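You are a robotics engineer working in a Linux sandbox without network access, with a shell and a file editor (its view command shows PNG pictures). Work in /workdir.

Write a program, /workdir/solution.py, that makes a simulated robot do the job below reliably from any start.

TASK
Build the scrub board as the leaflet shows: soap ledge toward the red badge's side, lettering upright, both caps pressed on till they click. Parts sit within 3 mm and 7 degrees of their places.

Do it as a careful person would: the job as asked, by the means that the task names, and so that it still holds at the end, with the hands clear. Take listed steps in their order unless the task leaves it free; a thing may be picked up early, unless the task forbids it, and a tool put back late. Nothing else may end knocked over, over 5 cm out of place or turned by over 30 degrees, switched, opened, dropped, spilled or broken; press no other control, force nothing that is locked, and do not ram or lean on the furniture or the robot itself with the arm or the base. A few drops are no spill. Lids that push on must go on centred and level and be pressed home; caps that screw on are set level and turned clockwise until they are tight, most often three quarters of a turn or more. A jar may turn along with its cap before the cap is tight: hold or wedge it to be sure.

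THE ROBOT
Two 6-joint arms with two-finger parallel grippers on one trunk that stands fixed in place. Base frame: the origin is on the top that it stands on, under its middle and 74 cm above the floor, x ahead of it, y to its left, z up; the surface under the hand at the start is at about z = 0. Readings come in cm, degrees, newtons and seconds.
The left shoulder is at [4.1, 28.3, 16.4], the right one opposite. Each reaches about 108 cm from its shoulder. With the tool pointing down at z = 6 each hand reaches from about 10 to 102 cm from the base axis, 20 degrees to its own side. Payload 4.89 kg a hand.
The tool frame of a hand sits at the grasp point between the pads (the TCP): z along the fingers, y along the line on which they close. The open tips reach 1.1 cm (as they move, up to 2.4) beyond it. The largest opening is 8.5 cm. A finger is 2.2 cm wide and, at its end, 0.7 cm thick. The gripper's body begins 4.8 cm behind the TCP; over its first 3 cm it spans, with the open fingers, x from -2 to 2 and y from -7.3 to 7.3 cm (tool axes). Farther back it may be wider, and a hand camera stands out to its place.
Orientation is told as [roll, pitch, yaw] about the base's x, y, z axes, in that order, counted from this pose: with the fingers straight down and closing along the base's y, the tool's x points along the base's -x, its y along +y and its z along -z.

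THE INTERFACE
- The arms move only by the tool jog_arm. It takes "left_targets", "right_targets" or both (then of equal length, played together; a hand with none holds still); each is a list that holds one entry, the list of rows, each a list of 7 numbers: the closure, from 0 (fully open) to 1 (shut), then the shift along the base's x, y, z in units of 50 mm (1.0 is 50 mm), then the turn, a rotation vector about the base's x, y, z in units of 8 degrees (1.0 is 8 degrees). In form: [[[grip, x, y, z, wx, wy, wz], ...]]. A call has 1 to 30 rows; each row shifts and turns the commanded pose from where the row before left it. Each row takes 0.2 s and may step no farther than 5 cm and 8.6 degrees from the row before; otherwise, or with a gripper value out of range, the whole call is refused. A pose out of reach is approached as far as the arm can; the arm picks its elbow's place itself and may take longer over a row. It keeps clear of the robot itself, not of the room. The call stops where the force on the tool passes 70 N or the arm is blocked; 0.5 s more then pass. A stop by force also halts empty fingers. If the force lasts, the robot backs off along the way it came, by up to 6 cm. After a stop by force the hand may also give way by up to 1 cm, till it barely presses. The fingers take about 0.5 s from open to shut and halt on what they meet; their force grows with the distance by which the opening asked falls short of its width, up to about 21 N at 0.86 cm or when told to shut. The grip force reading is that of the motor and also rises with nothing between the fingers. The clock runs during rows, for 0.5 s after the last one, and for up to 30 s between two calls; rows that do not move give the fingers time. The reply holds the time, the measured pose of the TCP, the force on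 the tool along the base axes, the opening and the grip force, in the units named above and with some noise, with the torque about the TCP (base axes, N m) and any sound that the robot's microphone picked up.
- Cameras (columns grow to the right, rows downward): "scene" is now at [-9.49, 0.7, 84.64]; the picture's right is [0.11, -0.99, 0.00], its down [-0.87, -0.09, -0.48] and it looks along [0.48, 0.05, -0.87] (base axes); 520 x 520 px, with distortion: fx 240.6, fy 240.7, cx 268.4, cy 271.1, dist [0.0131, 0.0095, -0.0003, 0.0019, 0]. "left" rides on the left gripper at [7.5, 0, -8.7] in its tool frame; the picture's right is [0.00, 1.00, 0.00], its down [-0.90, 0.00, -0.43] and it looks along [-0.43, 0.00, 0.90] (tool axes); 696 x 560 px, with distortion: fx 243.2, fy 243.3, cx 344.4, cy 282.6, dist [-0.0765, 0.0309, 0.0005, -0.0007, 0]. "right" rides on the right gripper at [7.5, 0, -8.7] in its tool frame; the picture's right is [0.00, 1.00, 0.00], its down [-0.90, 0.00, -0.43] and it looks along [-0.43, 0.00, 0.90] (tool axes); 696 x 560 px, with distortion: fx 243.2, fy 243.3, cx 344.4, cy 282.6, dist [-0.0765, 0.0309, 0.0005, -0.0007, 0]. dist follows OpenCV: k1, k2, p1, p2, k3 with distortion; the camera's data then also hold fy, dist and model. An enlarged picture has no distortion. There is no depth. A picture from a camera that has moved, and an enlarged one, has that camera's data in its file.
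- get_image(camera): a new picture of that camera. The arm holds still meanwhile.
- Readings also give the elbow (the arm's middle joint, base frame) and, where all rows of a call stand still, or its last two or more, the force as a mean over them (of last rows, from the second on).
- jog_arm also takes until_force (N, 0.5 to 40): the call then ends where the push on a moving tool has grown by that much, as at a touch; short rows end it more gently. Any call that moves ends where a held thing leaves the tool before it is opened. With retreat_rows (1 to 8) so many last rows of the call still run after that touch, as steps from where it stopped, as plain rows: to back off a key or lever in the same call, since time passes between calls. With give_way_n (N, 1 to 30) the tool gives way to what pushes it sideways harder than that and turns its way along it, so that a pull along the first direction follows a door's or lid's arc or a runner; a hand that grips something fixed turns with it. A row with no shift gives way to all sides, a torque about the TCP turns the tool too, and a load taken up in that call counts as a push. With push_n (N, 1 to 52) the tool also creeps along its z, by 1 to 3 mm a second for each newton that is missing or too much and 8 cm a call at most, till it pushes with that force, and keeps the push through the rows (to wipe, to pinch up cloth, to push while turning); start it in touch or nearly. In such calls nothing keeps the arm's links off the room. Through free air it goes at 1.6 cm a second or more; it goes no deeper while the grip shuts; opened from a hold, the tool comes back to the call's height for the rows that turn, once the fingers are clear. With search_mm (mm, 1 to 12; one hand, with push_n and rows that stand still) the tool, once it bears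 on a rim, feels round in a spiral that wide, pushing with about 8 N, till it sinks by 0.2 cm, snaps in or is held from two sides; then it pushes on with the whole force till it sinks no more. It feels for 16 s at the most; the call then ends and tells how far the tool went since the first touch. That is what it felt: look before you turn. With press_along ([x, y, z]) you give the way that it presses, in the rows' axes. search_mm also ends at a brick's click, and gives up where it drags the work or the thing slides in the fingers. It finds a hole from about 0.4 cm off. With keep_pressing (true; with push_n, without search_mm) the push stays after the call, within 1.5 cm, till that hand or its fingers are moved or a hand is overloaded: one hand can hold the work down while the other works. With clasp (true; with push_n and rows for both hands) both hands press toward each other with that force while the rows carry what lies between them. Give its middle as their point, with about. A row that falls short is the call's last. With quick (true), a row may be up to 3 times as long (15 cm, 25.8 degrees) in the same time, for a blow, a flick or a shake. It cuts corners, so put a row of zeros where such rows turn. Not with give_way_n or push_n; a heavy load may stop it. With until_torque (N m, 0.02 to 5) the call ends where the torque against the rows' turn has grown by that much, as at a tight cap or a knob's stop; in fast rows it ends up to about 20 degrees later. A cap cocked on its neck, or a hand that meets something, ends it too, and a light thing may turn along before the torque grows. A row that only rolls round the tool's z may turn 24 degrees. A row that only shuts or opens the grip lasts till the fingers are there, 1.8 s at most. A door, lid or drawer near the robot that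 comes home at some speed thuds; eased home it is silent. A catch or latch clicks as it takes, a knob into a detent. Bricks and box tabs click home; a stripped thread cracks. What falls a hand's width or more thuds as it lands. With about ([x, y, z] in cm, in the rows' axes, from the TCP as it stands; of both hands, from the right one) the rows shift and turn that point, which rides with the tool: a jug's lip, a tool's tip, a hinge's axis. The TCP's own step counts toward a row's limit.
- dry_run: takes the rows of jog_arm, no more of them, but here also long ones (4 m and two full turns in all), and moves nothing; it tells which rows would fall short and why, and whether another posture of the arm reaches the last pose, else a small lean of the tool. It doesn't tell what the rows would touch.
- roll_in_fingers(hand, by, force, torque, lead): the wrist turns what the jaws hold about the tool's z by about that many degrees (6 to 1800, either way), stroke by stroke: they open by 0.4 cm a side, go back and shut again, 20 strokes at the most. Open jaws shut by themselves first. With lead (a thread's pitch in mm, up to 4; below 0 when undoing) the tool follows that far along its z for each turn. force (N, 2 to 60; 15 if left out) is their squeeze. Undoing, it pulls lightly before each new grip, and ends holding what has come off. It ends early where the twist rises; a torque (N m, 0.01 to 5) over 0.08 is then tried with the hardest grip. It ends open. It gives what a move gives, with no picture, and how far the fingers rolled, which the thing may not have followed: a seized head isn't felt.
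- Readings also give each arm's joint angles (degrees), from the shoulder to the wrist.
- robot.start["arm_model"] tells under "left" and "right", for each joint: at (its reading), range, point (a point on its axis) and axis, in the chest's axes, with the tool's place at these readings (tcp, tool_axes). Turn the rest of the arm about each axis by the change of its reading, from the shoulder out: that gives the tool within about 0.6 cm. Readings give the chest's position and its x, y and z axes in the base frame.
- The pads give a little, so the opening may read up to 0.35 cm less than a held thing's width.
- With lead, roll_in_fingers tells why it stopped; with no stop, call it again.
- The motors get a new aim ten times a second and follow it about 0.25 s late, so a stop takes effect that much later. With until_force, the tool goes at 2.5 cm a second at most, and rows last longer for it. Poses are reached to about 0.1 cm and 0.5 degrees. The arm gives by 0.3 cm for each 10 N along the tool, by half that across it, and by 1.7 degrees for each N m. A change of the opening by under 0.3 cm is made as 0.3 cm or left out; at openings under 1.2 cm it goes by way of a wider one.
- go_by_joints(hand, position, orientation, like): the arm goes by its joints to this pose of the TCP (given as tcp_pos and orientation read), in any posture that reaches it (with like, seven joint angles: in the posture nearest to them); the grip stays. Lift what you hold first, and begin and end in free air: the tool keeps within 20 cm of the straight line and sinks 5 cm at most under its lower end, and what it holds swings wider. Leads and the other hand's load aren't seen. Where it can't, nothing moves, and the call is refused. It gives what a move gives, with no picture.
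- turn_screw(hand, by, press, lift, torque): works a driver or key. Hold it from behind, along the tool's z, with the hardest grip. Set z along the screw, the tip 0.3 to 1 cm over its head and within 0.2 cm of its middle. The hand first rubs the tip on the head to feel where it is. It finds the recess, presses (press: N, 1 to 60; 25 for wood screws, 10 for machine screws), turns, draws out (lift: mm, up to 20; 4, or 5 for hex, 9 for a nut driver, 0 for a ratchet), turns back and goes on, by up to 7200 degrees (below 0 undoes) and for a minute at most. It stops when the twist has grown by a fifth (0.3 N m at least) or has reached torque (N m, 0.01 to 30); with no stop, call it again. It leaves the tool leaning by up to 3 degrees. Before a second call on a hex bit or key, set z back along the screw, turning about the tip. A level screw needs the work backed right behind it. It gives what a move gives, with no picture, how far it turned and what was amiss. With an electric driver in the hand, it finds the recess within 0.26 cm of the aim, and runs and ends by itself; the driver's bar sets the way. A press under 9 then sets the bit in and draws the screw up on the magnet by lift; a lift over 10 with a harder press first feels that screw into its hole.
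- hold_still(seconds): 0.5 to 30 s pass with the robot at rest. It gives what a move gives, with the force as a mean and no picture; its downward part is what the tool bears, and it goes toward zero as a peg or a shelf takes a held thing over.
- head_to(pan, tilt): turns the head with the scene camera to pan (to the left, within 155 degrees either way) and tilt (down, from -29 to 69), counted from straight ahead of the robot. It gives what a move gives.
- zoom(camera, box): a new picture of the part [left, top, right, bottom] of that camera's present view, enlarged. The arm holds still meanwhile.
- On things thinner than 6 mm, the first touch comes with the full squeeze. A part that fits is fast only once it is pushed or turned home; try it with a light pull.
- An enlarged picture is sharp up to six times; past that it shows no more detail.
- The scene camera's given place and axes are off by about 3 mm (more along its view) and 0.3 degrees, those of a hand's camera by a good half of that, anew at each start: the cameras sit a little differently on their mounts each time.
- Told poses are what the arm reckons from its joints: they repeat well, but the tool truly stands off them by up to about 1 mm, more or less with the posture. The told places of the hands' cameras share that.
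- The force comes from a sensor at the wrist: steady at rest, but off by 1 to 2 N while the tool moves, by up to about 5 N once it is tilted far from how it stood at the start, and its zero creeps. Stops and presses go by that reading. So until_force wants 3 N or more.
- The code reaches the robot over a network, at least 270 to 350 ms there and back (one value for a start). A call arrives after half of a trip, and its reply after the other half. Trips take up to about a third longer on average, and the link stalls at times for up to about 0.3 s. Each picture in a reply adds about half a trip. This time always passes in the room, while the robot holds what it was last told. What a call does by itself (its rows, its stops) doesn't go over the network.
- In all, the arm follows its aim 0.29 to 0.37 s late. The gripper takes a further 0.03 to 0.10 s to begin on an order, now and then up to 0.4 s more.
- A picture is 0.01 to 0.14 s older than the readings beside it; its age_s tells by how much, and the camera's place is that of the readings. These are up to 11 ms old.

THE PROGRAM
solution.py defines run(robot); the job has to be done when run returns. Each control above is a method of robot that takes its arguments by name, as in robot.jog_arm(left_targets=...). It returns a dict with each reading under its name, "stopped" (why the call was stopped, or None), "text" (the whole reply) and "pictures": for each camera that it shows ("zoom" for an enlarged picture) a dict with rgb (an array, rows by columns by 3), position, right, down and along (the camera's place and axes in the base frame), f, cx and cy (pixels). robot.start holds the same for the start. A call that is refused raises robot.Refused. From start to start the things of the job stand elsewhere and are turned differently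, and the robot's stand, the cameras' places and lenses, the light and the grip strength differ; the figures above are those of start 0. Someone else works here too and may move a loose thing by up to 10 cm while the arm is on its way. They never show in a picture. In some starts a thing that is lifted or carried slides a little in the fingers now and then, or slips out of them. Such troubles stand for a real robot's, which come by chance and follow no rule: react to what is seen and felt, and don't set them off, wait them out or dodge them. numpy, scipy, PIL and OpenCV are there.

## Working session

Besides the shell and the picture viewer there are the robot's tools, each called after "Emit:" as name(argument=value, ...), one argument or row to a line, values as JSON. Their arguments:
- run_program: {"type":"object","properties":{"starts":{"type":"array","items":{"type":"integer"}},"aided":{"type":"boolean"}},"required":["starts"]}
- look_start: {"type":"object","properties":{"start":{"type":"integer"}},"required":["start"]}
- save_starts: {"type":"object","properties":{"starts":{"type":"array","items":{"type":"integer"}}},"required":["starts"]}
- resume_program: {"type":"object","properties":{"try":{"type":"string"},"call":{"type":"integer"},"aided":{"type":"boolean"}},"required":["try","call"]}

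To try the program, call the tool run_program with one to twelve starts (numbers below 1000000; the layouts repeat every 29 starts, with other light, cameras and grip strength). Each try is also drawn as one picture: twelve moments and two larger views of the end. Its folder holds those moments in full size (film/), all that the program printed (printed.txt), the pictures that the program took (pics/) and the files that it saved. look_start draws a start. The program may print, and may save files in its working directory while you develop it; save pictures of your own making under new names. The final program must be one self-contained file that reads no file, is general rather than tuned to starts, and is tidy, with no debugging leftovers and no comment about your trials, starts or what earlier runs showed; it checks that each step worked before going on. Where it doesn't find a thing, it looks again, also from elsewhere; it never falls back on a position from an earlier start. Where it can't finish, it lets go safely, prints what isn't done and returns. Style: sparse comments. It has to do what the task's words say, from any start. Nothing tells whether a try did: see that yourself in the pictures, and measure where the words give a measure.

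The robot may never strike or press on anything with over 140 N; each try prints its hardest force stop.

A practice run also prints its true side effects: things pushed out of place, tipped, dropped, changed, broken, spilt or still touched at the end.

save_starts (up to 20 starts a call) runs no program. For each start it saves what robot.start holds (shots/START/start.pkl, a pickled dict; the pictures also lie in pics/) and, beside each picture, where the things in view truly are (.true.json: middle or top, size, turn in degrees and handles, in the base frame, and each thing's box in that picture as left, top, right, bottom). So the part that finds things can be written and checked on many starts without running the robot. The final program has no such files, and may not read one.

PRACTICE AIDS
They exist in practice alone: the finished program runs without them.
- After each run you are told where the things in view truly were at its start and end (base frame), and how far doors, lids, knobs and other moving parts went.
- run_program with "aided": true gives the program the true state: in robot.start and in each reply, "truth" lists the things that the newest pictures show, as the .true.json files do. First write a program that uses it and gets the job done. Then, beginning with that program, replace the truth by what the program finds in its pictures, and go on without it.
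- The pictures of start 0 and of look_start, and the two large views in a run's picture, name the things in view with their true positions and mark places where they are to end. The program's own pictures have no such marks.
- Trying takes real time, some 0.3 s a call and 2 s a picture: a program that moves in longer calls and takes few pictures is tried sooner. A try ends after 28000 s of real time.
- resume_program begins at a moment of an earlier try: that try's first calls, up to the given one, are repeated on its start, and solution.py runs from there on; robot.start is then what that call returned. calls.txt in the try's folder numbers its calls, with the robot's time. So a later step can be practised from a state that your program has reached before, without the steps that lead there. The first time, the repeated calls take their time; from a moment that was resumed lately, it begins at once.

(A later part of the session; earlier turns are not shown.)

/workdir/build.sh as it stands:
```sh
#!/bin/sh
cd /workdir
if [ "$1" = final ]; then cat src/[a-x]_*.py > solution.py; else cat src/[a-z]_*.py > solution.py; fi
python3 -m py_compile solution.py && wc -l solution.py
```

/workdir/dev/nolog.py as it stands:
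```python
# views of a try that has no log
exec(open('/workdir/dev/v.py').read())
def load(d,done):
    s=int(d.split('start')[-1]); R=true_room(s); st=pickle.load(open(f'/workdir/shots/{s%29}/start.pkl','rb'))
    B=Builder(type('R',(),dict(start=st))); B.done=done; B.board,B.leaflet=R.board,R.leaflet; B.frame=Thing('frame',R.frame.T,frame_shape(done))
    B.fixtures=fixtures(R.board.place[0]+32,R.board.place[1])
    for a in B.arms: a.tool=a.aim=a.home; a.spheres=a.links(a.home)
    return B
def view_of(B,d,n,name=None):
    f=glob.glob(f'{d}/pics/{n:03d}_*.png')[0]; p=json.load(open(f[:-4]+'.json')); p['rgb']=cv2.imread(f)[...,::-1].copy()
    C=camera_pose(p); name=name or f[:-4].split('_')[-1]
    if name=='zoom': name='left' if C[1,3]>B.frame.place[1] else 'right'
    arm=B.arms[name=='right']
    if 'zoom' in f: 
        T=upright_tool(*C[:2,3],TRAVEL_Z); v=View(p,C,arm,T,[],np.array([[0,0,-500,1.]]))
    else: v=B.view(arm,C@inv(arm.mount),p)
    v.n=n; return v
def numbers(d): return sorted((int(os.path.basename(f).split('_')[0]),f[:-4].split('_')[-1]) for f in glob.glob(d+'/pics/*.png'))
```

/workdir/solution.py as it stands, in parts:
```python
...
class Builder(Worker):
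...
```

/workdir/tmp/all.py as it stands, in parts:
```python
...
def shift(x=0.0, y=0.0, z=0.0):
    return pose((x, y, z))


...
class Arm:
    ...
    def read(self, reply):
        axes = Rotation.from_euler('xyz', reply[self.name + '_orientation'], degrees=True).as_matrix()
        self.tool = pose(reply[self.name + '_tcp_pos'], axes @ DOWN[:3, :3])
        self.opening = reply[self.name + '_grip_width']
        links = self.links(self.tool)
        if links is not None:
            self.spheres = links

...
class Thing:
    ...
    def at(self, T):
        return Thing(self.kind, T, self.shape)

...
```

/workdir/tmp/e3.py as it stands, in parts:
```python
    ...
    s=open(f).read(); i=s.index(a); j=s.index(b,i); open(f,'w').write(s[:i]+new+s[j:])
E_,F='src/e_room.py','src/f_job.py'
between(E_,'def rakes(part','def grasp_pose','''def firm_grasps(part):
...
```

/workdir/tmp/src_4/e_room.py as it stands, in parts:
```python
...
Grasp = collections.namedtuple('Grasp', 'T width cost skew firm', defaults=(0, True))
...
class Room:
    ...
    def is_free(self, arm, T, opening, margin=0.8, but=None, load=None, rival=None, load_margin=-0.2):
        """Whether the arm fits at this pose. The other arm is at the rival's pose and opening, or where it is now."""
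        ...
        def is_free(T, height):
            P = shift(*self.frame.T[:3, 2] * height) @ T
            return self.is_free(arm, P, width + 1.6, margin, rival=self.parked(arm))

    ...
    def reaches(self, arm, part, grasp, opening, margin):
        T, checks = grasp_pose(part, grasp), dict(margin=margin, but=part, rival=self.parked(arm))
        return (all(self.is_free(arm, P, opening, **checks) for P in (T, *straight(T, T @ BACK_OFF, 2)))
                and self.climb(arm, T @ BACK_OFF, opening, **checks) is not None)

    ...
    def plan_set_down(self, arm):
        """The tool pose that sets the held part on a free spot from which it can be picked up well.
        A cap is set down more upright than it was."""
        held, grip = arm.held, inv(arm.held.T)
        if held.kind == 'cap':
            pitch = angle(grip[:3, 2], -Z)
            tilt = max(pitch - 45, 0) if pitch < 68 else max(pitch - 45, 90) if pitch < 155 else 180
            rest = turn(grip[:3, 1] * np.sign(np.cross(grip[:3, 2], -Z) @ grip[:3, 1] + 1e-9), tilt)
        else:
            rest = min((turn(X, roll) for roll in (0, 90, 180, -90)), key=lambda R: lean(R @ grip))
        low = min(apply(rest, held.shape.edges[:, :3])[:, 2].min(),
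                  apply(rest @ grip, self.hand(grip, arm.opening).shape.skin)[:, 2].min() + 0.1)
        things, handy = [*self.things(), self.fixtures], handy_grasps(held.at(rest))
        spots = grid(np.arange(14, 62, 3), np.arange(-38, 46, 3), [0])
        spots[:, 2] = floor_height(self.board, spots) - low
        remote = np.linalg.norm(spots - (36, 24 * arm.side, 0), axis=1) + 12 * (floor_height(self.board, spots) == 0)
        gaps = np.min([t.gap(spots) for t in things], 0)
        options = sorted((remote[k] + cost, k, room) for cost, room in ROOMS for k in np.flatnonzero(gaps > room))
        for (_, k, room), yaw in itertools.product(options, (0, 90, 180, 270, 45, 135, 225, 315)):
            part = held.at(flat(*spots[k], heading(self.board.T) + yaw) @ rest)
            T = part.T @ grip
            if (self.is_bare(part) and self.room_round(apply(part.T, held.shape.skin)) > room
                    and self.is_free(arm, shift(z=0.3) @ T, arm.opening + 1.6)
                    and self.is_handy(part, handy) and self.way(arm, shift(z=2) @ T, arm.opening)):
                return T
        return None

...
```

```bash
cd /workdir && sed -n 330,600p src/f_job.py; cat resume_build.sh; cat src/z_dev.py
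```

```text
        if plan is None:
            return
        arm, T = plan.arm, grasp_pose(part, plan.grasp)
        self.tried.append(T)
        self.park(self.other(arm))
        self.go(arm, T @ BACK_OFF, 0, part)
        self.set_opening(arm, 0)
        self.move(arm, T @ shift(z=-1 - depth), step=1)
        self.move(arm, T @ shift(z=0 if depth else 0.6), step=0.2, until_force=3)
        if depth:
            self.move(arm, plan.drag @ arm.aim, step=0.5, until_force=7)
        else:
            path = [arm.aim] * 8 + straight(arm.aim, plan.drag @ arm.aim, 0.55)
            self.follow(arm, path, push_n=5, press_along=[0, 0, -1])
        self.move(arm, arm.aim @ shift(z=-4), step=1)
        raise Setback(f'the {part.kind} had to be raked out')

    def put_aside(self, part):
        arm = self.pick(part)
        return arm and self.set_down(arm)

    def fetch(self, kind, seat, reach=math.inf):
        """Picks up the handiest part of this kind within reach of the frame; parts in its way are put aside."""
        def choices():
            return [t for t in self.loose if t.kind == kind and self.frame.gap(apply(t.T, t.shape.skin)).min() < reach]

        for _ in range(4):
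            parts = choices()
            if len(parts) > 1 and kind != 'cap':
                parts.sort(key=lambda t: getattr(self.plan_pick(t, seat), 'cost', 99) - 5 * t.score)
            arm = next(filter(None, (self.pick(t, seat) for t in parts)), None)
            if arm or not parts:
                return arm
            parts = choices()
            if parts and not self.clear_around(parts, 0, 7):
                for part in parts:
                    self.rake_out(part)
                if not self.clear_around(parts, 7, 14):
                    break
        return None

    def clear_around(self, parts, near, far):
        """Puts one part of another kind aside that lies so far from these. Tells whether there was one."""
        gaps = {t: max(min(p.gap(apply(t.T, t.shape.skin)).min() for p in parts), 0)
                for t in self.loose if t.kind != parts[0].kind}
        return any(self.put_aside(t) for t in sorted(gaps, key=gaps.get) if near <= gaps[t] < far)

    def regrip(self, arm, seat):
        kind, grip = arm.held.kind, inv(arm.held.T)
        on_its_side = kind != 'cap' and all(lean(look @ grip) > 50 for look in same_looks(kind))
        return on_its_side and self.hand_over(arm, seat) or self.pick(self.set_down(arm), seat)

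    def side_views(self, holder):
        """What the other hand sees of the frame's top, shifted so that the frame lies where the holder sees it."""
        view = self.look(self.other(holder), apply(self.frame.T, grid([-11, 11], [-2, 2], [17, 29])))
        seen = fit(self.frame, (0.15, 0.15, 0.1, 0.1, 0.1, 0.2), [view], [holder.load()])
        view.told = self.frame.T @ inv(seen.T) @ view.told
        view.correct()
        return [view] if seen.score > 0.4 else []

    def track_frame(self, arm, view, first=None):
        """Measures the frame in this view, and in the first one too; since then it must not have moved."""
        doubt = np.array([0.25, 0.25, 0.04, 0.3, 0.1, 1.0])
        near, far = (fit(self.frame, doubt * share, [view], [arm.load()]) for share in (0.3, 1))
        frame = far if far.score > near.score + 0.04 else near
        if frame.score < 0.45 or first and np.abs(frame.corners - self.frame.corners).max() > 0.35:
            raise Setback('the frame is no longer where it was')
        view.blockers.append(arm.load())
        self.frame = fit(frame, doubt / 2, [first, view] if first else [view])
        view.blockers.pop()

    def over_seat(self, arm, seated, height, aside=0.0):
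        return self.frame.T @ shift(0, aside, height) @ seated @ inv(arm.held.T)

    def plan_seating(self, arm, seat):
        return self.seating(arm, arm.held.kind, inv(arm.held.T), arm.width, seat)

    def hover(self, arm, seat, entry):
        """Holds the part level beside the frame's top and measures both. Gives the view."""
        view = None
        for _ in range(3):
            plan, before = self.plan_seating(arm, seat), arm.held
            if plan is None:
                break
            beside = self.over_seat(arm, plan[0], entry, math.copysign(5, (inv(self.frame.T) @ arm.aim)[1, 3]))
            self.go(arm, at_height(beside, max(TRAVEL_Z, beside[2, 3])))
            view = self.look(arm)
            self.track_frame(arm, view)
            self.check_hold(arm, [view])
            view.blockers.append(arm.load())
            if np.linalg.norm(rotvec(before.T, arm.held.T)) < 6:
                break
        return view

    def insert(self, arm, seat):
        """Lines the held part up with the frame, lowers it as far as the hand can go, and lets it go.
        Tells whether that worked."""
        entry, up = entry_height(arm.held.kind, seat), self.frame.T[:3, 2]
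        for _ in range(3):
            self.park(self.other(arm))
            first = self.hover(arm, seat, entry)
            plan = self.plan_seating(arm, seat)
            if plan is None:
                break
            self.offered = True
            self.go(arm, self.over_seat(arm, plan[0], entry + 0.3))
            post = self.lookout(arm, arm.aim, seat)
            if post is not None:
                self.go(self.other(arm), post)
            view = self.look(arm)
            self.track_frame(arm, view, first)
            self.check_hold(arm, [view, *self.side_views(arm)])
            plan = self.plan_seating(arm, seat)
            if plan is None:
                break
            top = self.over_seat(arm, plan[0], entry + 1.5)
            if self.lower(arm, *plan, entry):
                self.release(arm)
            self.move(arm, shift(*up * ((top - arm.aim)[:3, 3] @ up)) @ arm.aim)
            if arm.held is None:
                return True
        return False

    def lower(self, arm, seated, lowest, entry):
        """Tells whether the part went in. It is checked once its ends should be in the frame."""
        def plumb(*heights):
            return [self.over_seat(arm, seated, height) for height in heights]

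        def descend(*stops, step=0.25, force=4):
            self.move(arm, *stops, step=step, until_force=force)
            return (inv(self.frame.T @ shift(*seated[:3, 3])) @ arm.load().T)[2, 3]

        inside, kind = entry - ENTRY_GAP - 1.2, arm.held.kind
        if kind == 'cap':
            return descend(*plumb(entry, 0), step=0.2) < entry - ENTRY_GAP - 0.25
        stops = plumb(entry, inside) if kind == 'rail' else self.way_in(arm, seated)
        if descend(*stops, force=5 if kind == 'rail' else 9) > inside + 0.3:
            return False
        self.check_hold(arm, [self.look(arm), *self.side_views(arm)])
        if np.abs(apply(inv(self.frame.T), arm.load().corners)[:, 2].reshape(2, 4).min(1)
                  - (seated[2, 3] + inside + SHAPES[kind].bounds[0, 2])).max() > 0.7:
            return False
        goal = self.over_seat(arm, seated, lowest or -0.1)
        return any(descend(goal, step=0.5, force=force) < lowest + 0.4 for force in (4, 7))

    def press_cap(self, seat, arms):
        """Presses the cap with the shut fingertips; tells whether it clicked."""
        above = self.frame.T @ shift(*seat) @ shift(z=1.05 + tip_reach(0) + 1.5)
        options = [(arm, above @ turn(Z, yaw) @ DOWN) for arm in arms for yaw in range(0, 360, 30)]
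        options = [(arm, T) for arm, T in options if self.is_free(arm, T, 0, rival=self.parked(arm))]
        if not options:
            return False
        efforts = [distance(arm.aim, T) + abs(arm.twist(T) - arm.twist(arm.aim)) / 30 for arm, T in options]
        arm, T = options[np.argmin(efforts)]
        self.park(self.other(arm))
        self.go(arm, T @ shift(z=-2), 0)
        self.set_opening(arm, 0)
        self.move(arm, T, step=1)
        self.move(arm, T @ shift(z=1.8), step=0.2, until_force=4)
        for force in (16, 26, 36):
            if not self.clicked():
                self.follow(arm, [arm.aim] * 8, push_n=force)
        self.move(arm, arm.aim @ shift(z=-4), step=1)
        return self.clicked()

    def clicked(self):
        return 'snap' in self.heard or 'click' in self.heard

    def is_seated(self, arms):
        """Looks from the side, and in doubt from the other side too, whether the part of this step is in its seat."""
        kind, seat = STEPS[self.done]
        part = Thing(kind, self.frame.T @ shift(*seat))
        points = np.vstack([part.corners, apply(part.T, 3 * np.vstack([np.eye(3), -np.eye(3)]))])
        near = -1 if kind == 'ledge' else np.sign(-self.frame.T[0, 1])
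        for side in (near, -near):
            view = self.look_from(part.place + 14 * side * self.frame.T[:3, 1], self.frame, points, arms)
            filled = Thing('frame', self.frame.T, frame_shape(self.done + 1))
            frame = fit(filled, (0.08, 0.1, 0.05, 0.2, 0.1, 0.4), [view])
            if shows_seated(view, self.frame if kind == 'cap' else self.frame.at(frame.T), kind, seat):
                return True
        return False

    def clear_the_way(self):
        """Moves aside those parts that the frame would shut in after the next step."""
        now, later = self.frame, Thing('frame', self.frame.T, frame_shape(self.done + 1))
        for part in [t for t in self.loose if now.gap(t.corners).min() < 8]:
            self.frame = later
            blocked = self.plan_pick(part) is None
            self.frame = now
            if blocked and self.plan_pick(part):
                self.put_aside(part)

    def do_step(self):
        """Builds in the next part. One that lies against the frame goes first, before it gets shut in."""
        kind, seat = STEPS[self.done]
        self.clear_the_way()
        arm, self.heard = self.fetch(kind, seat, 0.6) or self.fetch(kind, seat), ''
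        for tries in range(7):
            if arm is None or tries == 6:
                raise Setback(f'the {kind} does not go in' if arm else f'no {kind} can be picked up')
            if self.insert(arm, seat):
                break
            arm = self.regrip(arm, seat)
        if not self.confirm_step([arm]):
            raise Setback(f'the {kind} is not in its seat')
        self.offered = False

    def confirm_step(self, arms):
        """Goes on to the next step if the part of this one is in its seat. A cap is pressed home first."""
        kind, seat = STEPS[self.done]
        if not self.is_seated(arms):
            return False
        if kind == 'cap' and not (self.clicked() or self.press_cap(seat, arms)):
            raise Setback('the cap did not click')
        self.done, self.heard, self.tried, self.setbacks = self.done + 1, '', [], 0
        self.frame = Thing('frame', self.frame.T, frame_shape(self.done))
        return True

    def let_go(self):
        for arm in self.arms:
            self.rise(arm)
        for arm in self.arms:
            if arm.held:
                self.set_down(arm)

    def build(self):
        lost = True
        while self.done < len(STEPS) and self.setbacks < MOST_SETBACKS:
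            try:
                if lost:
                    self.let_go()
                    self.survey()
                    lost = False
                else:
                    self.do_step()
            except TROUBLES as setback:
                print(f'Step {self.done + 1}: {setback}.')
                self.setbacks, lost = self.setbacks + 1, True

    def finish(self):
        self.let_go()
        for arm in self.arms:
            self.park(arm)


def run(robot):
    builder = Builder(robot)
    builder.build()
    try:
        builder.finish()
    except TROUBLES as setback:
        print(f'At the end: {setback}.')
    missing = [kind for kind, _ in STEPS[builder.done:]]
    print('Not done: ' + ', '.join(missing) if missing else 'The scrub board is built.')
#!/bin/sh
# resume_build.sh DONE
cd /workdir; ./build.sh; cat >> solution.py <<EOT
_init = Builder.__init__
def init(self, robot):
    r = robot.robot
    pics = {c: r.get_image(camera=c)['pictures'][c] for c in ('left', 'right')}
    robot.start = dict(r.start, pictures=pics)
    robot.start.setdefault('arm_model', {'left': {'point': [[6, 42, 0]]}, 'right': {'point': [[6, -42, 0]]}})
    _init(self, robot); self.done = $1
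Builder.__init__ = init
EOT


# DEV
import pickle, sys, time, traceback
MOST_SETBACKS = 10
LOG = []
LINES = []
_print = print
def note(*a):
    LINES.append(' '.join(map(str, a)))
    if not KEEP: open('log.txt', 'a').write(LINES[-1] + '\n')
def print(*a, **k):
    note(*a); _print(*a, **k)
    if sys.exc_info()[0] not in (None, Setback): note(traceback.format_exc()); _print(traceback.format_exc())
def show(T): return '(%.2f %.2f %.2f|%.1f %.1f %.1f)' % (*T[:3, 3], *Rotation.from_matrix(T[:3, :3]).as_euler('ZYX', degrees=True))
def brief(v):
    if isinstance(v, Thing): return '%s %.2f %s' % (v.kind, v.score, show(v.T))
    if isinstance(v, Pick): return brief(tuple(v))
    if isinstance(v, Arm): return v.name
    if isinstance(v, Grasp): return 'G[%s w%.1f c%.1f]' % (show(v.T), v.width, v.cost)
    if isinstance(v, View): return 'view%d' % getattr(v, 'n', -1)
    if isinstance(v, np.ndarray): return show(v) if v.shape == (4, 4) else str(v.round(2)) if v.size < 7 else '..'
    if isinstance(v, (tuple, list)) and len(v) > 12: return '[..]'
    if isinstance(v, (tuple, list)): return '[' + ', '.join(map(brief, v)) + ']'
    if isinstance(v, float): return '%.2f' % v
    return str(v)
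def traced(cls, name, after=None):
    f = getattr(cls, name)
    def g(self, *a, **k):
        r = f(self, *a, **k)
        note('  #%d %s %s -> %s %s' % (len(LOG), name, brief(a), brief(r), after(self, *a) if after else ''))
        return r
    setattr(cls, name, g)
for n in ('inspect', 'plan_rake', 'put_aside', 'plan_handover', 'plan_set_down', 'lower', 'lookout', 'press_cap', 'hand_over'):
    traced(Builder, n)
_fit = fit
FITS = []
def fit(*a, **k):
    t = _fit(*a, **k); FITS.append(t); del FITS[:-4]; return t
_ss = shows_seated
def shows_seated(view, frame, kind, seat):
    r = _ss(view, frame, kind, seat)
    note('  #%d seated? %s %s %s -> %s' % (len(LOG), kind, brief(view), brief(FITS[-1]), r))
    return r
traced(Builder, 'take', lambda s, arm, *a: 'open %.2f last %.2f' % (arm.opening, FITS[-2].score))
HELD = []
def keeps(f):
    def g(*a):
        HELD[:] = [f(*a)]; return HELD[0]
    return g
fit_held_cap, fit_held_bar = keeps(fit_held_cap), keeps(fit_held_bar)
_ch = Builder.check_hold
def check_hold(self, arm, views):
    _ch(self, arm, views); arm.held.score = HELD[-1].score
    if views: note('  #%d hold %s %s F %s' % (len(LOG), brief(views), brief(arm.held), brief(self.frame)[6:]))
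Builder.check_hold = check_hold
traced(Builder, 'study_frame', lambda s, *a: brief(s.frame) + brief([a.camera_fix for a in s.arms]))
traced(Builder, 'survey', lambda s: '\n      ' + '\n      '.join(brief(t) for t in [s.board] + s.things()))
VIEWS = []
KEEP = False
import warnings; warnings.filterwarnings('ignore', 'Gimbal')
_look = Builder.look
def look(self, *a):
    v = _look(self, *a); v.n = len(VIEWS); VIEWS.append(v if KEEP else None); return v
Builder.look = look
class Recorder:
    def __init__(self, robot): self.robot, self.start, self.Refused = robot, robot.start, robot.Refused; self.keep('start', {}, robot.start)
    def keep(self, name, k, r):
        LOG.append((name, k, dict(r, pictures={c: {a: b for a, b in p.items() if a != 'rgb'} for c, p in r.get('pictures', {}).items()})))
    def __getattr__(self, name):
        def f(**k):
            r = getattr(self.robot, name)(**k); self.keep(name, k, r)
            notes = [l for l in r['text'].split('\n') if l.startswith(('heard', 'note')) or 'reach' in l or 'would meet' in l]
            if r['stopped'] or notes:
                h = 'left' if 'left_targets' in k else 'right'
                note('  #%d t=%.0f %s | %s | z %.2f F %s' % (len(LOG) - 1, r['time_s'], (r['stopped'] or '').replace('the force on the tool changed by as much as was asked','force').split(';')[0], notes, r[h + '_tcp_pos'][2], r[h + '_contact_force']))
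            return r
        return f
_run = run
def run(robot):
    t0 = time.process_time()
    try: _run(Recorder(robot))
    except Exception as e:
        if type(e).__name__ == 'EndOfTape': raise
        print(traceback.format_exc())
    finally:
        pickle.dump(LOG, open('log.pkl', 'wb'))
        import resource
        print('cpu %.0f' % (time.process_time() - t0), 'MB', resource.getrusage(0).ru_maxrss >> 10)
```

```bash
cd /workdir && pkill -f logic.py; python3 - <<'E'
p='src/e_room.py'
s=open(p).read()
old="""                    and self.is_free(arm, shift(z=0.3) @ T, arm.opening + 1.6)
"""
new="""                    and self.reaches(arm, part.at(shift(z=0.3) @ part.T), Grasp(grip, 0, 0), arm.opening + 1.6, 0.8)
"""
assert old in s
open(p,'w').write(s.replace(old,new))
E
sed -n 1,30p dev/logic.py; (python3 dev/logic.py 105 1 0.04 > tmp/l1.txt 2>&1; python3 dev/logic.py 109 1 0.04 >> tmp/l1.txt 2>&1) & 
cd /workdir; python3 dev/faces.py 048; cat runs/048_start1093/printed.txt; grep -n "" runs/048_start1093/calls.txt | tail -5
```

```text
# whole builds with true perception, slips and moved parts: logic.py first count [slip rate]
exec(open('/workdir/dev/v.py').read())
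import traceback
SLIP=float(sys.argv[3]) if len(sys.argv)>3 else 0.012
V=os.environ.get('V')
def scored(t,s): t=t.at(t.T); t.score=s; return t
def fit(g,doubt,views,others=()):
    return scored(g,1.0 if g.kind=='frame' or any(a.held for a in S.arms) or S.twin(g) else 0.0)
def table_colour(v): return 1
def shows_seated(view,frame,kind,seat): return S.seated>S.done
MOST_SETBACKS=int(os.environ.get('M',12))
def print(*a,_p=print,**k):
    if S is not None and S.running:
        S.said.append(' '.join(map(str,a)))
        if sys.exc_info()[0] not in (None,Setback): S.said.append(traceback.format_exc()); S.bad.append('EXC')
        if V: _p(*a,flush=True)
    else: _p(*a,**k)
S=None
class Sim(Builder):
    def __init__(self,seed):
        self.rng=np.random.default_rng(seed); self.layout=seed%29; R=true_room(self.layout)
        super().__init__(type('R',(),dict(start=pickle.load(open(f'/workdir/shots/{self.layout}/start.pkl','rb')))))
        self.R,self.W,self.seated,self.grip,self.said,self.bad,self.running,self.calls=R,list(R.loose),0,{},[],[],True,0
        k=collections.Counter(k for k,_ in STEPS)-collections.Counter(t.kind for t in self.W)
        for kind in k.elements(): self.W.append(self.land(Thing(kind,flat(32,22,1,-90)),15,False))
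        for i,t in enumerate(self.W):
            if t.kind=='panel' and self.rng.random()<0.3 and abs(t.T[2,2])<0.5: self.W[i]=t.at(t.T@turn(Y,180))
    def twin(self,g): return next((t for t in self.W if t.kind==g.kind and np.linalg.norm(t.place-g.place)<1.2),None)
    def land(self,p,far,dropped):
        R,rng=self.R,self.rng
Step 2: the zinc is no longer where it was.
Step 3: the zinc slipped out.
Step 4: no zinc can be picked up.
Step 4: the zinc slipped out.
Step 4: no zinc can be picked up.
Step 4: no zinc can be picked up.
Step 4: no zinc can be picked up.
Step 4: no zinc can be picked up.
Step 4: no zinc can be picked up.
Step 4: no zinc can be picked up.
Step 4: no zinc can be picked up.
Step 4: no zinc can be picked up.
Step 4: no zinc can be picked up.
Step 4: no zinc can be picked up.
Step 4: no zinc can be picked up.
Step 4: no zinc can be picked up.
Step 4: no zinc can be picked up.
Step 4: no zinc can be picked up.
Step 4: the zinc is not where it was.
Step 4: no zinc can be picked up.
Step 4: no zinc can be picked up.
Step 4: no zinc can be picked up.
Not done: zinc, wood, wood, wood, ledge, panel, rail, cap, cap
1163:1163 3176.6 s jog_arm
1164:1164 3176.9 s zoom
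1165:1165 3180.1 s jog_arm
1166:1166 3180.5 s zoom
1167:1167 3187.8 s jog_arm
```

View /workdir/tmp/a.png

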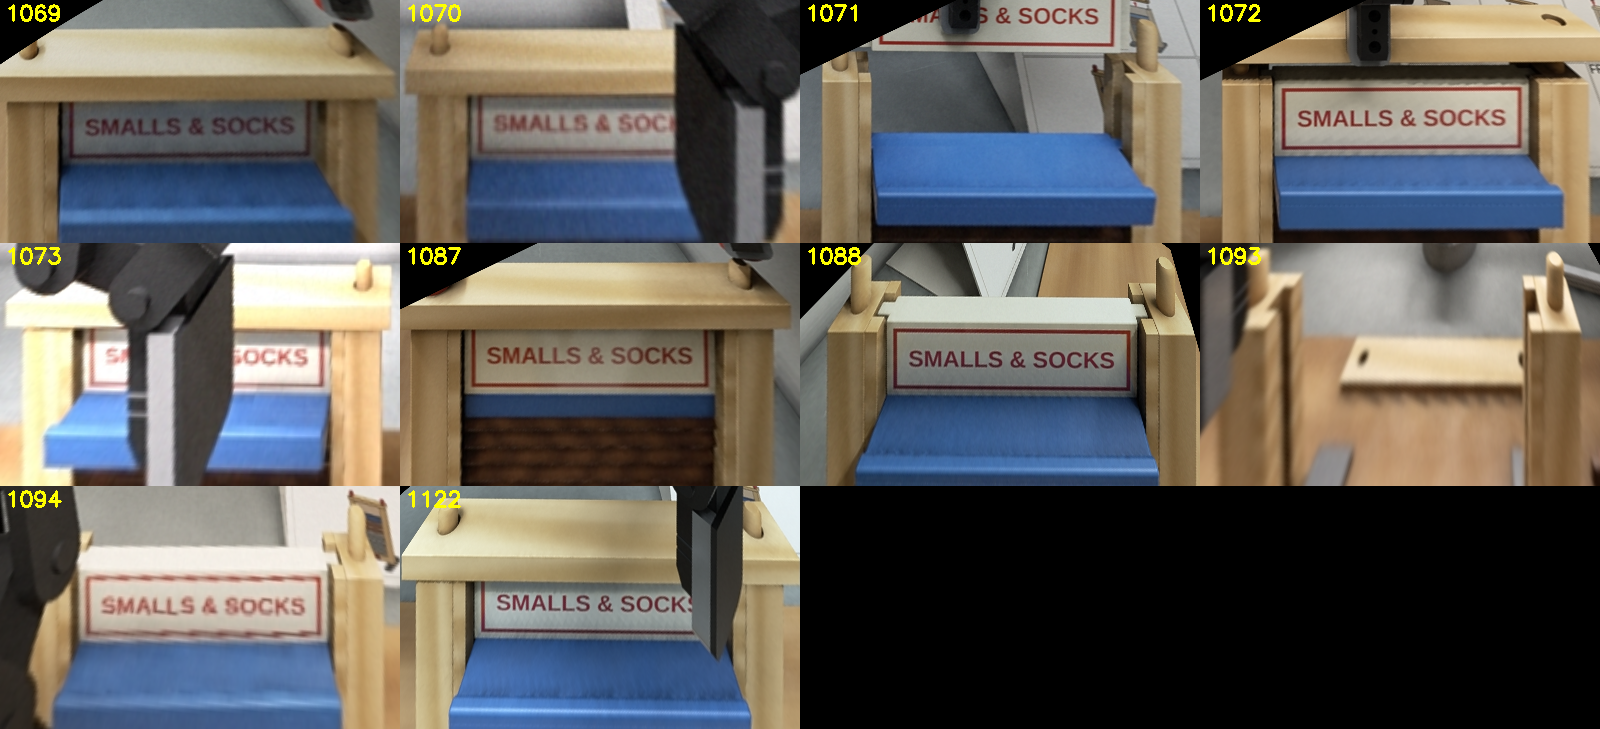

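```bash
cd /workdir && cat tmp/t12.py; awk '{printf "%s:%s ", $1, substr($4,1,1)}' runs/048_start1093/calls.txt | fold -w 200 | head -24; cat tmp/l1.txt
```

```text
exec(open('/workdir/dev/nolog.py').read())
d='/workdir/runs/048_start1093'; B=load(d,3); R=true_room(1093)
ns=[n for n,k in numbers(d) if k in('left','right') and n>0]
first=[view_of(B,d,n) for n in ns[:8]]
for a in B.arms: a.grey=table_colour([v for v in first if v.arm is a])
B.loose=[t for t in R.loose if t.kind!='zinc']
for lo,hi in ((1192,1223),(1147,1178),(1100,1134)):
    views=[view_of(B,d,n) for n in ns if lo<=n<=hi]
    fixed=[B.frame,B.leaflet]; charts=functools.cache(lambda height: Chart(views, floor_height(B.board, MAP) + height, fixed))
    t=time.time(); f=find_bars('zinc',1,views,B.board,B.things(),charts,[])
    print(len(views),'%.1fs'%(time.time()-t),[(round(t.score,2),show(t.T),B.has_room_for(t)) for t in f[:4]])
    ev=charts(1.1).evidence('zinc')*free_cells(B.things())
    for arm in B.arms: ev*=np.linalg.norm((MAP-arm.base)[...,:2],axis=2)>10
    for m in (0.3,1.0):
      for w in (1.8,2.6): print('   ',m,w,np.round(best_places(ev,[patch(-7.7,7.7,-w/2,w/2)],rim(8.1+m,w/2+m,3,1),np.arange(0,180,4),4),2).tolist())
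1:j 2:j 3:g 4:j 5:g 6:j 7:g 8:j 9:g 10:j 11:j 12:g 13:j 14:g 15:j 16:g 17:j 18:g 19:j 20:z 21:j 22:z 23:j 24:j 25:z 26:j 27:z 28:j 29:z 30:j 31:z 32:j 33:z 34:j 35:j 36:z 37:j 38:z 39:j 40:z 41:j 42:z
 43:j 44:g 45:j 46:j 47:j 48:j 49:g 50:j 51:g 52:j 53:j 54:g 55:z 56:j 57:g 58:z 59:j 60:j 61:j 62:j 63:j 64:z 65:j 66:j 67:z 68:j 69:z 70:j 71:g 72:j 73:j 74:j 75:g 76:j 77:g 78:j 79:g 80:j 81:g 82:j
 83:g 84:j 85:g 86:j 87:g 88:j 89:g 90:j 91:j 92:g 93:j 94:g 95:j 96:g 97:j 98:g 99:j 100:g 101:j 102:g 103:j 104:g 105:j 106:g 107:j 108:j 109:z 110:j 111:z 112:j 113:j 114:z 115:j 116:z 117:j 118:j 
119:z 120:j 121:z 122:j 123:g 124:j 125:j 126:j 127:j 128:g 129:j 130:j 131:j 132:j 133:j 134:j 135:j 136:z 137:j 138:z 139:j 140:g 141:j 142:j 143:j 144:j 145:g 146:j 147:g 148:j 149:j 150:g 151:z 15
2:j 153:g 154:z 155:j 156:j 157:j 158:j 159:j 160:z 161:j 162:j 163:z 164:j 165:z 166:j 167:g 168:j 169:j 170:j 171:j 172:j 173:j 174:g 175:j 176:g 177:j 178:g 179:j 180:g 181:j 182:g 183:j 184:g 185:
j 186:g 187:j 188:g 189:j 190:j 191:g 192:j 193:g 194:j 195:g 196:j 197:g 198:j 199:g 200:j 201:g 202:j 203:g 204:j 205:g 206:j 207:j 208:z 209:j 210:z 211:j 212:j 213:z 214:j 215:z 216:j 217:j 218:z 
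219:j 220:z 221:j 222:z 223:j 224:z 225:j 226:z 227:j 228:z 229:j 230:z 231:j 232:z 233:j 234:j 235:z 236:j 237:z 238:j 239:g 240:j 241:j 242:j 243:j 244:j 245:j 246:j 247:j 248:j 249:j 250:j 251:z 25
2:j 253:z 254:j 255:g 256:j 257:j 258:j 259:j 260:g 261:j 262:g 263:j 264:j 265:g 266:z 267:j 268:g 269:z 270:j 271:j 272:j 273:j 274:j 275:z 276:j 277:j 278:g 279:j 280:g 281:j 282:g 283:j 284:g 285:
j 286:g 287:j 288:g 289:j 290:g 291:j 292:g 293:j 294:j 295:g 296:j 297:g 298:j 299:g 300:j 301:g 302:j 303:g 304:j 305:g 306:j 307:g 308:j 309:g 310:j 311:j 312:z 313:j 314:z 315:j 316:j 317:z 318:j 
319:z 320:j 321:j 322:z 323:j 324:z 325:j 326:z 327:j 328:z 329:j 330:g 331:j 332:j 333:j 334:j 335:j 336:j 337:g 338:j 339:g 340:j 341:g 342:j 343:g 344:j 345:g 346:j 347:g 348:j 349:g 350:j 351:g 35
2:j 353:j 354:g 355:j 356:g 357:j 358:g 359:j 360:g 361:j 362:g 363:j 364:g 365:j 366:g 367:j 368:g 369:j 370:j 371:z 372:j 373:z 374:j 375:j 376:z 377:j 378:z 379:j 380:j 381:z 382:j 383:z 384:j 385:
z 386:j 387:z 388:j 389:z 390:j 391:z 392:j 393:g 394:j 395:g 396:j 397:g 398:j 399:g 400:j 401:g 402:j 403:g 404:j 405:g 406:j 407:g 408:j 409:j 410:g 411:j 412:g 413:j 414:g 415:j 416:g 417:j 418:g 
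419:j 420:g 421:j 422:g 423:j 424:g 425:j 426:j 427:z 428:j 429:z 430:j 431:j 432:z 433:j 434:z 435:j 436:j 437:g 438:j 439:g 440:j 441:g 442:j 443:g 444:j 445:g 446:j 447:g 448:j 449:g 450:j 451:g 45
2:j 453:j 454:g 455:j 456:g 457:j 458:g 459:j 460:g 461:j 462:g 463:j 464:g 465:j 466:g 467:j 468:g 469:j 470:j 471:z 472:j 473:z 474:j 475:j 476:z 477:j 478:z 479:j 480:j 481:g 482:j 483:g 484:j 485:
g 486:j 487:g 488:j 489:g 490:j 491:g 492:j 493:g 494:j 495:g 496:j 497:j 498:g 499:j 500:g 501:j 502:g 503:j 504:g 505:j 506:g 507:j 508:g 509:j 510:g 511:j 512:g 513:j 514:j 515:z 516:j 517:z 518:j 
519:j 520:z 521:j 522:z 523:j 524:z 525:j 526:z 527:j 528:j 529:g 530:j 531:g 532:j 533:g 534:j 535:g 536:j 537:g 538:j 539:g 540:j 541:g 542:j 543:g 544:j 545:j 546:g 547:j 548:g 549:j 550:g 551:j 55
2:g 553:j 554:g 555:j 556:g 557:j 558:g 559:j 560:g 561:j 562:j 563:z 564:j 565:z 566:j 567:j 568:z 569:j 570:z 571:j 572:j 573:z 574:j 575:z 576:j 577:z 578:j 579:z 580:j 581:g 582:j 583:g 584:j 585:
g 586:j 587:g 588:j 589:g 590:j 591:g 592:j 593:g 594:j 595:g 596:j 597:j 598:g 599:j 600:g 601:j 602:g 603:j 604:g 605:j 606:g 607:j 608:g 609:j 610:g 611:j 612:g 613:j 614:j 615:z 616:j 617:z 618:j 
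619:j 620:z 621:j 622:z 623:j 624:z 625:j 626:z 627:j 628:j 629:g 630:j 631:g 632:j 633:g 634:j 635:g 636:j 637:g 638:j 639:g 640:j 641:g 642:j 643:g 644:j 645:j 646:g 647:j 648:g 649:j 650:g 651:j 65
2:g 653:j 654:g 655:j 656:g 657:j 658:g 659:j 660:g 661:j 662:j 663:z 664:j 665:z 666:j 667:j 668:z 669:j 670:z 671:j 672:j 673:g 674:j 675:g 676:j 677:g 678:j 679:g 680:j 681:g 682:j 683:g 684:j 685:
g 686:j 687:g 688:j 689:j 690:g 691:j 692:g 693:j 694:g 695:j 696:g 697:j 698:g 699:j 700:g 701:j 702:g 703:j 704:g 705:j 706:j 707:z 708:j 709:z 710:j 711:j 712:z 713:j 714:z 715:j 716:j 717:g 718:j 
719:g 720:j 721:g 722:j 723:g 724:j 725:g 726:j 727:g 728:j 729:g 730:j 731:g 732:j 733:j 734:g 735:j 736:g 737:j 738:g 739:j 740:g 741:j 742:g 743:j 744:g 745:j 746:g 747:j 748:g 749:j 750:j 751:z 75
2:j 753:z 754:j 755:j 756:z 757:j 758:z 759:j 760:j 761:g 762:j 763:g 764:j 765:g 766:j 767:g 768:j 769:g 770:j 771:g 772:j 773:g 774:j 775:g 776:j 777:j 778:g 779:j 780:g 781:j 782:g 783:j 784:g 785:
j 786:g 787:j 788:g 789:j 790:g 791:j 792:g 793:j 794:j 795:z 796:j 797:z 798:j 799:j 800:z 801:j 802:z 803:j 804:j 805:g 806:j 807:g 808:j 809:g 810:j 811:g 812:j 813:g 814:j 815:g 816:j 817:g 818:j 
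```

```bash
cd /workdir && ./resume_build.sh 3 && sed -i 's/^MOST_SETBACKS = 10/MOST_SETBACKS = 5/' solution.py && cat >> solution.py <<'E'
_do = Builder.do_step
def do_step(self):
    if self.done >= 4: self.done = 12; return
    _do(self)
Builder.do_step = do_step
E
```

```text
2025 solution.py
```

Emit:
resume_program(
  try="048_start1093",
  call=335,
)

```text
start 1093: the program ran to its end; ended at 1198 s after 72 calls; force stops 0; side effects: none; picture: runs/049_start1093/film.png
truly, at the start (base frame, cm): scrub board frame middle [25.5, 2.3, 14.0], turned -88.0 degrees; zinc slat middle [9.5, 26.5, 1.7], turned 39.0 degrees; zinc slat middle [21.0, -20.0, 1.9], turned -88.0 degrees; zinc slat middle [24.7, 34.0, 1.9], turned 93.0 degrees; zinc slat middle [15.4, -20.2, 1.9], turned -88.0 degrees; wooden slat middle [19.4, 24.3, 1.9], turned -88.0 degrees; wooden slat middle [26.6, -19.9, 1.9], turned -88.0 degrees; wooden slat middle [30.2, 24.7, 1.9], turned -88.0 degrees; soap ledge middle [34.5, -19.6, 1.9], turned -88.0 degrees; head panel middle [42.6, 17.9, 0.6], turned -99.0 degrees; crown rail middle [14.5, 2.0, 1.6], turned -88.0 degrees; dowel cap middle [42.6, -14.8, 1.2], turned -148.0 degrees; dowel cap middle [36.5, 3.3, 2.0], turned -90.0 degrees; scrub board leaflet middle [53.8, -28.4, 13.3], turned -88.0 degrees; filter board middle [50.0, -2.0, 68.5], turned -90.0 degrees; black peg middle [50.7, 59.0, 0.8], turned -82.0 degrees
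truly, at the end (base frame, cm): scrub board frame middle [25.5, 2.3, 14.0], turned -88.0 degrees; zinc slat middle [25.5, 2.2, 11.5], turned 92.0 degrees; zinc slat middle [25.5, 2.3, 5.5], turned -88.0 degrees; zinc slat middle [25.5, 2.4, 7.5], turned -88.0 degrees; zinc slat middle [25.5, 2.4, 9.5], turned -88.0 degrees; wooden slat middle [19.4, 24.3, 1.9], turned -88.0 degrees; wooden slat middle [26.6, -19.9, 1.9], turned -88.0 degrees; wooden slat middle [30.2, 24.7, 1.9], turned -88.0 degrees; soap ledge middle [34.5, -19.6, 1.9], turned -88.0 degrees; head panel middle [42.6, 17.9, 0.6], turned -99.0 degrees; crown rail middle [14.5, 2.0, 1.6], turned -88.0 degrees; dowel cap middle [42.6, -14.8, 1.2], turned -148.0 degrees; dowel cap middle [36.5, 3.3, 2.0], turned -90.0 degrees; scrub board leaflet middle [53.8, -28.4, 13.3], turned -88.0 degrees; black peg middle [50.7, 59.0, 0.8], turned -82.0 degrees; folded orange t-shirt middle [25.1, 64.0, 3.1], turned -89.0 degrees
The scrub board is built.
cpu 48 MB 399
```

```bash
cd /workdir; cat tmp/l1.txt; cut -c1-220 runs/049_start1093/log.txt | head -50
```

```text
/workdir/tmp/all.py:1427: UserWarning: Gimbal lock detected. Setting third angle to zero since it is not possible to uniquely determine all angles.
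  self.follow(arm, path or straight(arm.aim, at_height(arm.aim, TRAVEL_Z), 2.5))
105 L18 OK 123s moves 357 setbacks 4 {} []
/workdir/tmp/all.py:1420: UserWarning: Gimbal lock detected. Setting third angle to zero since it is not possible to uniquely determine all angles.
  if not self.follow(arm, path):
109 L22 OK 192s moves 649 setbacks 16 {} []
  #29 study_frame [frame 0.70 (25.44 2.28 0.97|91.7 0.0 0.1), [view0, view1, view2, view3, view4, view5, view6, view7]] -> None frame 0.00 (25.44 2.28 0.97|-88.3 -0.0 -0.1)[[-0.16  0.18  0.03  0.21  0.01  0.15], [ 0.02  
  #34 inspect [zinc 0.62 (6.32 24.38 0.96|77.4 0.0 -0.1)] -> [zinc 0.58 (6.42 24.39 1.10|77.2 -0.2 -0.2), [view13, view14]] 
  #38 inspect [panel 0.62 (42.79 17.81 0.66|78.5 -0.1 89.9)] -> [panel 0.65 (42.67 17.89 0.49|80.7 0.0 89.8), [view15, view16]] 
  #43 inspect [wood 0.53 (26.44 -19.84 1.64|91.6 0.0 0.0)] -> [wood 0.69 (26.48 -19.80 1.72|91.5 -0.0 -0.2), [view17, view18]] 
  #43 survey [] -> None 
      board 0.79 (25.42 2.26 0.00|-88.4 -0.0 -0.0)
      frame 0.00 (25.44 2.28 0.97|-88.3 -0.0 -0.1)
      leaflet 0.88 (44.04 -28.79 0.59|-88.2 -0.2 -30.1)
      cap 1.00 (36.50 3.25 1.50|0.0 0.0 0.0)
      cap 1.00 (42.50 -14.75 1.50|0.0 0.0 0.0)
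      ledge 0.80 (35.55 -19.65 1.57|-88.5 0.0 0.0)
      wood 0.67 (19.32 24.33 1.84|91.9 -0.1 0.1)
      wood 0.64 (30.30 24.68 1.87|91.7 -0.0 -0.2)
      rail 0.80 (14.44 1.96 1.56|91.6 0.0 0.3)
      zinc 0.58 (6.42 24.39 1.10|77.2 -0.2 -0.2)
      panel 0.65 (42.67 17.89 0.49|80.7 0.0 89.8)
      wood 0.69 (26.48 -19.80 1.72|91.5 -0.0 -0.2)
  #48 inspect [zinc 0.58 (6.42 24.39 1.10|77.2 -0.2 -0.2)] -> [zinc 0.67 (6.44 24.31 0.89|77.2 -0.2 -0.1), [view19, view20]] 
  #53 take [left, zinc 0.67 (6.44 24.31 0.89|77.2 -0.2 -0.1), G[(-3.16 0.00 2.18|-0.0 -20.0 180.0) w1.3 c2.9], 3.30, [view19, view20]] -> None open 1.31 last 0.65
  #55 hold [view22] zinc 0.68 (2.31 0.01 3.17|0.1 -25.5 180.0) F 0.00 (25.44 2.28 0.97|-88.3 -0.0 -0.1)
  #57 hold [view23] zinc 0.71 (2.40 0.01 3.16|0.4 -25.6 179.8) F 0.76 (25.53 2.28 0.96|-88.1 0.0 -0.1)
  #58 lookout [left, (25.74 -1.25 28.31|92.1 -25.6 -180.0), [0, 0, 10.50]] -> (21.81 -29.29 33.50|180.0 0.0 180.0) 
  #61 hold [view24, view25] zinc 0.55 (2.35 0.02 3.32|0.2 -25.4 179.4) F 0.77 (25.53 2.29 0.95|-88.2 0.0 -0.1)
  #64 hold [view26, view27] zinc 0.63 (2.35 0.03 3.29|0.0 -24.6 179.6) F 0.77 (25.53 2.29 0.95|-88.2 0.0 -0.1)
  #65 lower [left, (0.00 0.00 10.50|180.0 0.0 0.0), 8.40, 14.75] -> True 
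  #70 seated? zinc view28 zinc 0.67 (25.57 2.24 11.55|-88.5 -0.2 -1.8) -> True
The scrub board is built.
cpu 48 MB 399
```

```bash
cd /workdir && ./build.sh final && cp solution.py tmp/final_5.py && rm -rf tmp/src_5 && cp -r src tmp/src_5 && awk 'length>120' solution.py; diff tmp/final_4.py tmp/final_5.py; time timeout 550 python3 dev/bench.py '028_*' 2>&1 | tail -30
```

```text
1936 solution.py
806,816c806,821
<     half, places, found = SHAPES[kind].bounds[1, 0], [], []
<     for width, height, rolls in LIES[kind]:
<         evidence = charts(height).evidence(kind) * free_cells(others)
<         inside = [patch(-half + 0.3, half - 0.3, -width / 2, width / 2)]
<         around = rim(half + 0.4, width / 2 + 0.3, 3, 1)
<         places += [(*p, rolls) for p in best_places(evidence, inside, around, np.arange(0, 180, 4), count + 9)]
<     for _, x, y, yaw, rolls in sorted(places, reverse=True):
<         if sum(t.score > SURE for t in distinct(found)) < count:
<             found.append(fit_bar(kind, x, y, yaw, rolls, nearest_views(views, (x, y, 1), others), board, others))
<             if any(t.kind == kind and t.gap(body_points(found[-1])).mean() < 0.7 for t in blanks):
<                 found[-1].score *= 0.6
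---
>     def places(margin):
>         for width, height, rolls in LIES[kind]:
>             evidence = charts(height).evidence(kind) * free
>             inside = [patch(-half + 0.3, half - 0.3, -width / 2, width / 2)]
>             around = rim(half + margin + 0.1, width / 2 + margin, 3, 1)
>             yield from ((*p, rolls) for p in best_places(evidence, inside, around, np.arange(0, 180, 4), count + 9))
> 
>     half, found, free = SHAPES[kind].bounds[1, 0], [], free_cells(others)
>     for arm in {v.arm for v in views}:
>         free *= np.linalg.norm((MAP - arm.base)[..., :2], axis=2) > 10
>     for _, x, y, yaw, rolls in (p for margin in (0.3, 1.0) for p in sorted(places(margin), reverse=True)):
>         found.append(fit_bar(kind, x, y, yaw, rolls, nearest_views(views, (x, y, 1), others), board, others))
>         if any(t.kind == kind and t.gap(body_points(found[-1])).mean() < 0.7 for t in blanks):
>             found[-1].score *= 0.6
>         if sum(t.score > SURE for t in distinct(found)) >= count:
>             break
1335c1340
<                     and self.is_free(arm, shift(z=0.3) @ T, arm.opening + 1.6)
---
>                     and self.reaches(arm, part.at(shift(z=0.3) @ part.T), Grasp(grip, 0, 0), arm.opening + 1.6, 0.8)
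1000(14) b0.66 f0.81 l0.87 n12 MISS panel(48,35) 0.7 panel0.65+ 22s
1001(15) b0.61 f0.66 l0.81 n12 MISS ledge(45,-19) 0.5 panel0.59+ zinc0.58+ 55s
1002(16) b0.59 f0.62 l0.86 n12 MISS wood(38,-19) 0.4 zinc0.60+ wood0.58+ panel0.55+ 57s
1003(17) b0.51 f0.50 l0.60 n12 MISS zinc(25,32) 0.7 MISS zinc(31,-19) 0.5 MISS zinc(37,31) 0.6 MISS zinc(26,-19) 0.5 MISS wood(31,30) 0.5 MISS wood(37,-19) 0.6 MISS wood(42,25) 0.6 MISS ledge(45,-19) 0.4 MISS panel(48,25) 0.6 MISS rail(24,2) 0.5 panel0.62+ rail0.56+ 35s
1004(18) b0.61 f0.58 l0.82 n12 MISS ledge(40,-14) 0.6 zinc0.62+ wood0.61+ panel0.58+ 49s
1005(19) b0.55 f0.55 l0.65 n12  panel0.62+ zinc0.60+ rail0.58+ wood0.56+ 62s
1006(20) b0.77 f0.77 l0.81 n12  panel0.64+ 19s
1007(21) b0.59 f0.59 l0.73 n12 MISS zinc(22,-18) 0.4 MISS zinc(16,-19) 0.7 panel0.60+ zinc0.56+ rail0.53+ zinc0.51+ 55s
1008(22) b0.61 f0.65 l0.82 n12  panel0.68+ zinc0.57-(46,-14) zinc0.56+ 34s
1009(23) b0.53 f0.62 l0.71 n12 MISS zinc(17,23) 0.5 MISS wood(38,33) 0.4 panel0.69+ zinc0.61+ rail0.60+ 43s
1010(24) b0.61 f0.55 l0.86 n12 MISS zinc(15,27) 0.5 MISS zinc(32,30) 0.5 MISS wood(42,31) 0.5 MISS rail(11,-5) 0.6 panel0.62+ zinc0.61+ wood0.61+ rail0.58+ 57s
1011(25) b0.61 f0.67 l0.68 n12 MISS zinc(28,34) 0.5 MISS wood(42,25) 0.5 zinc0.61+ panel0.61+ 45s
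real	4m41.005s
user	9m5.014s
sys	0m5.762s
```

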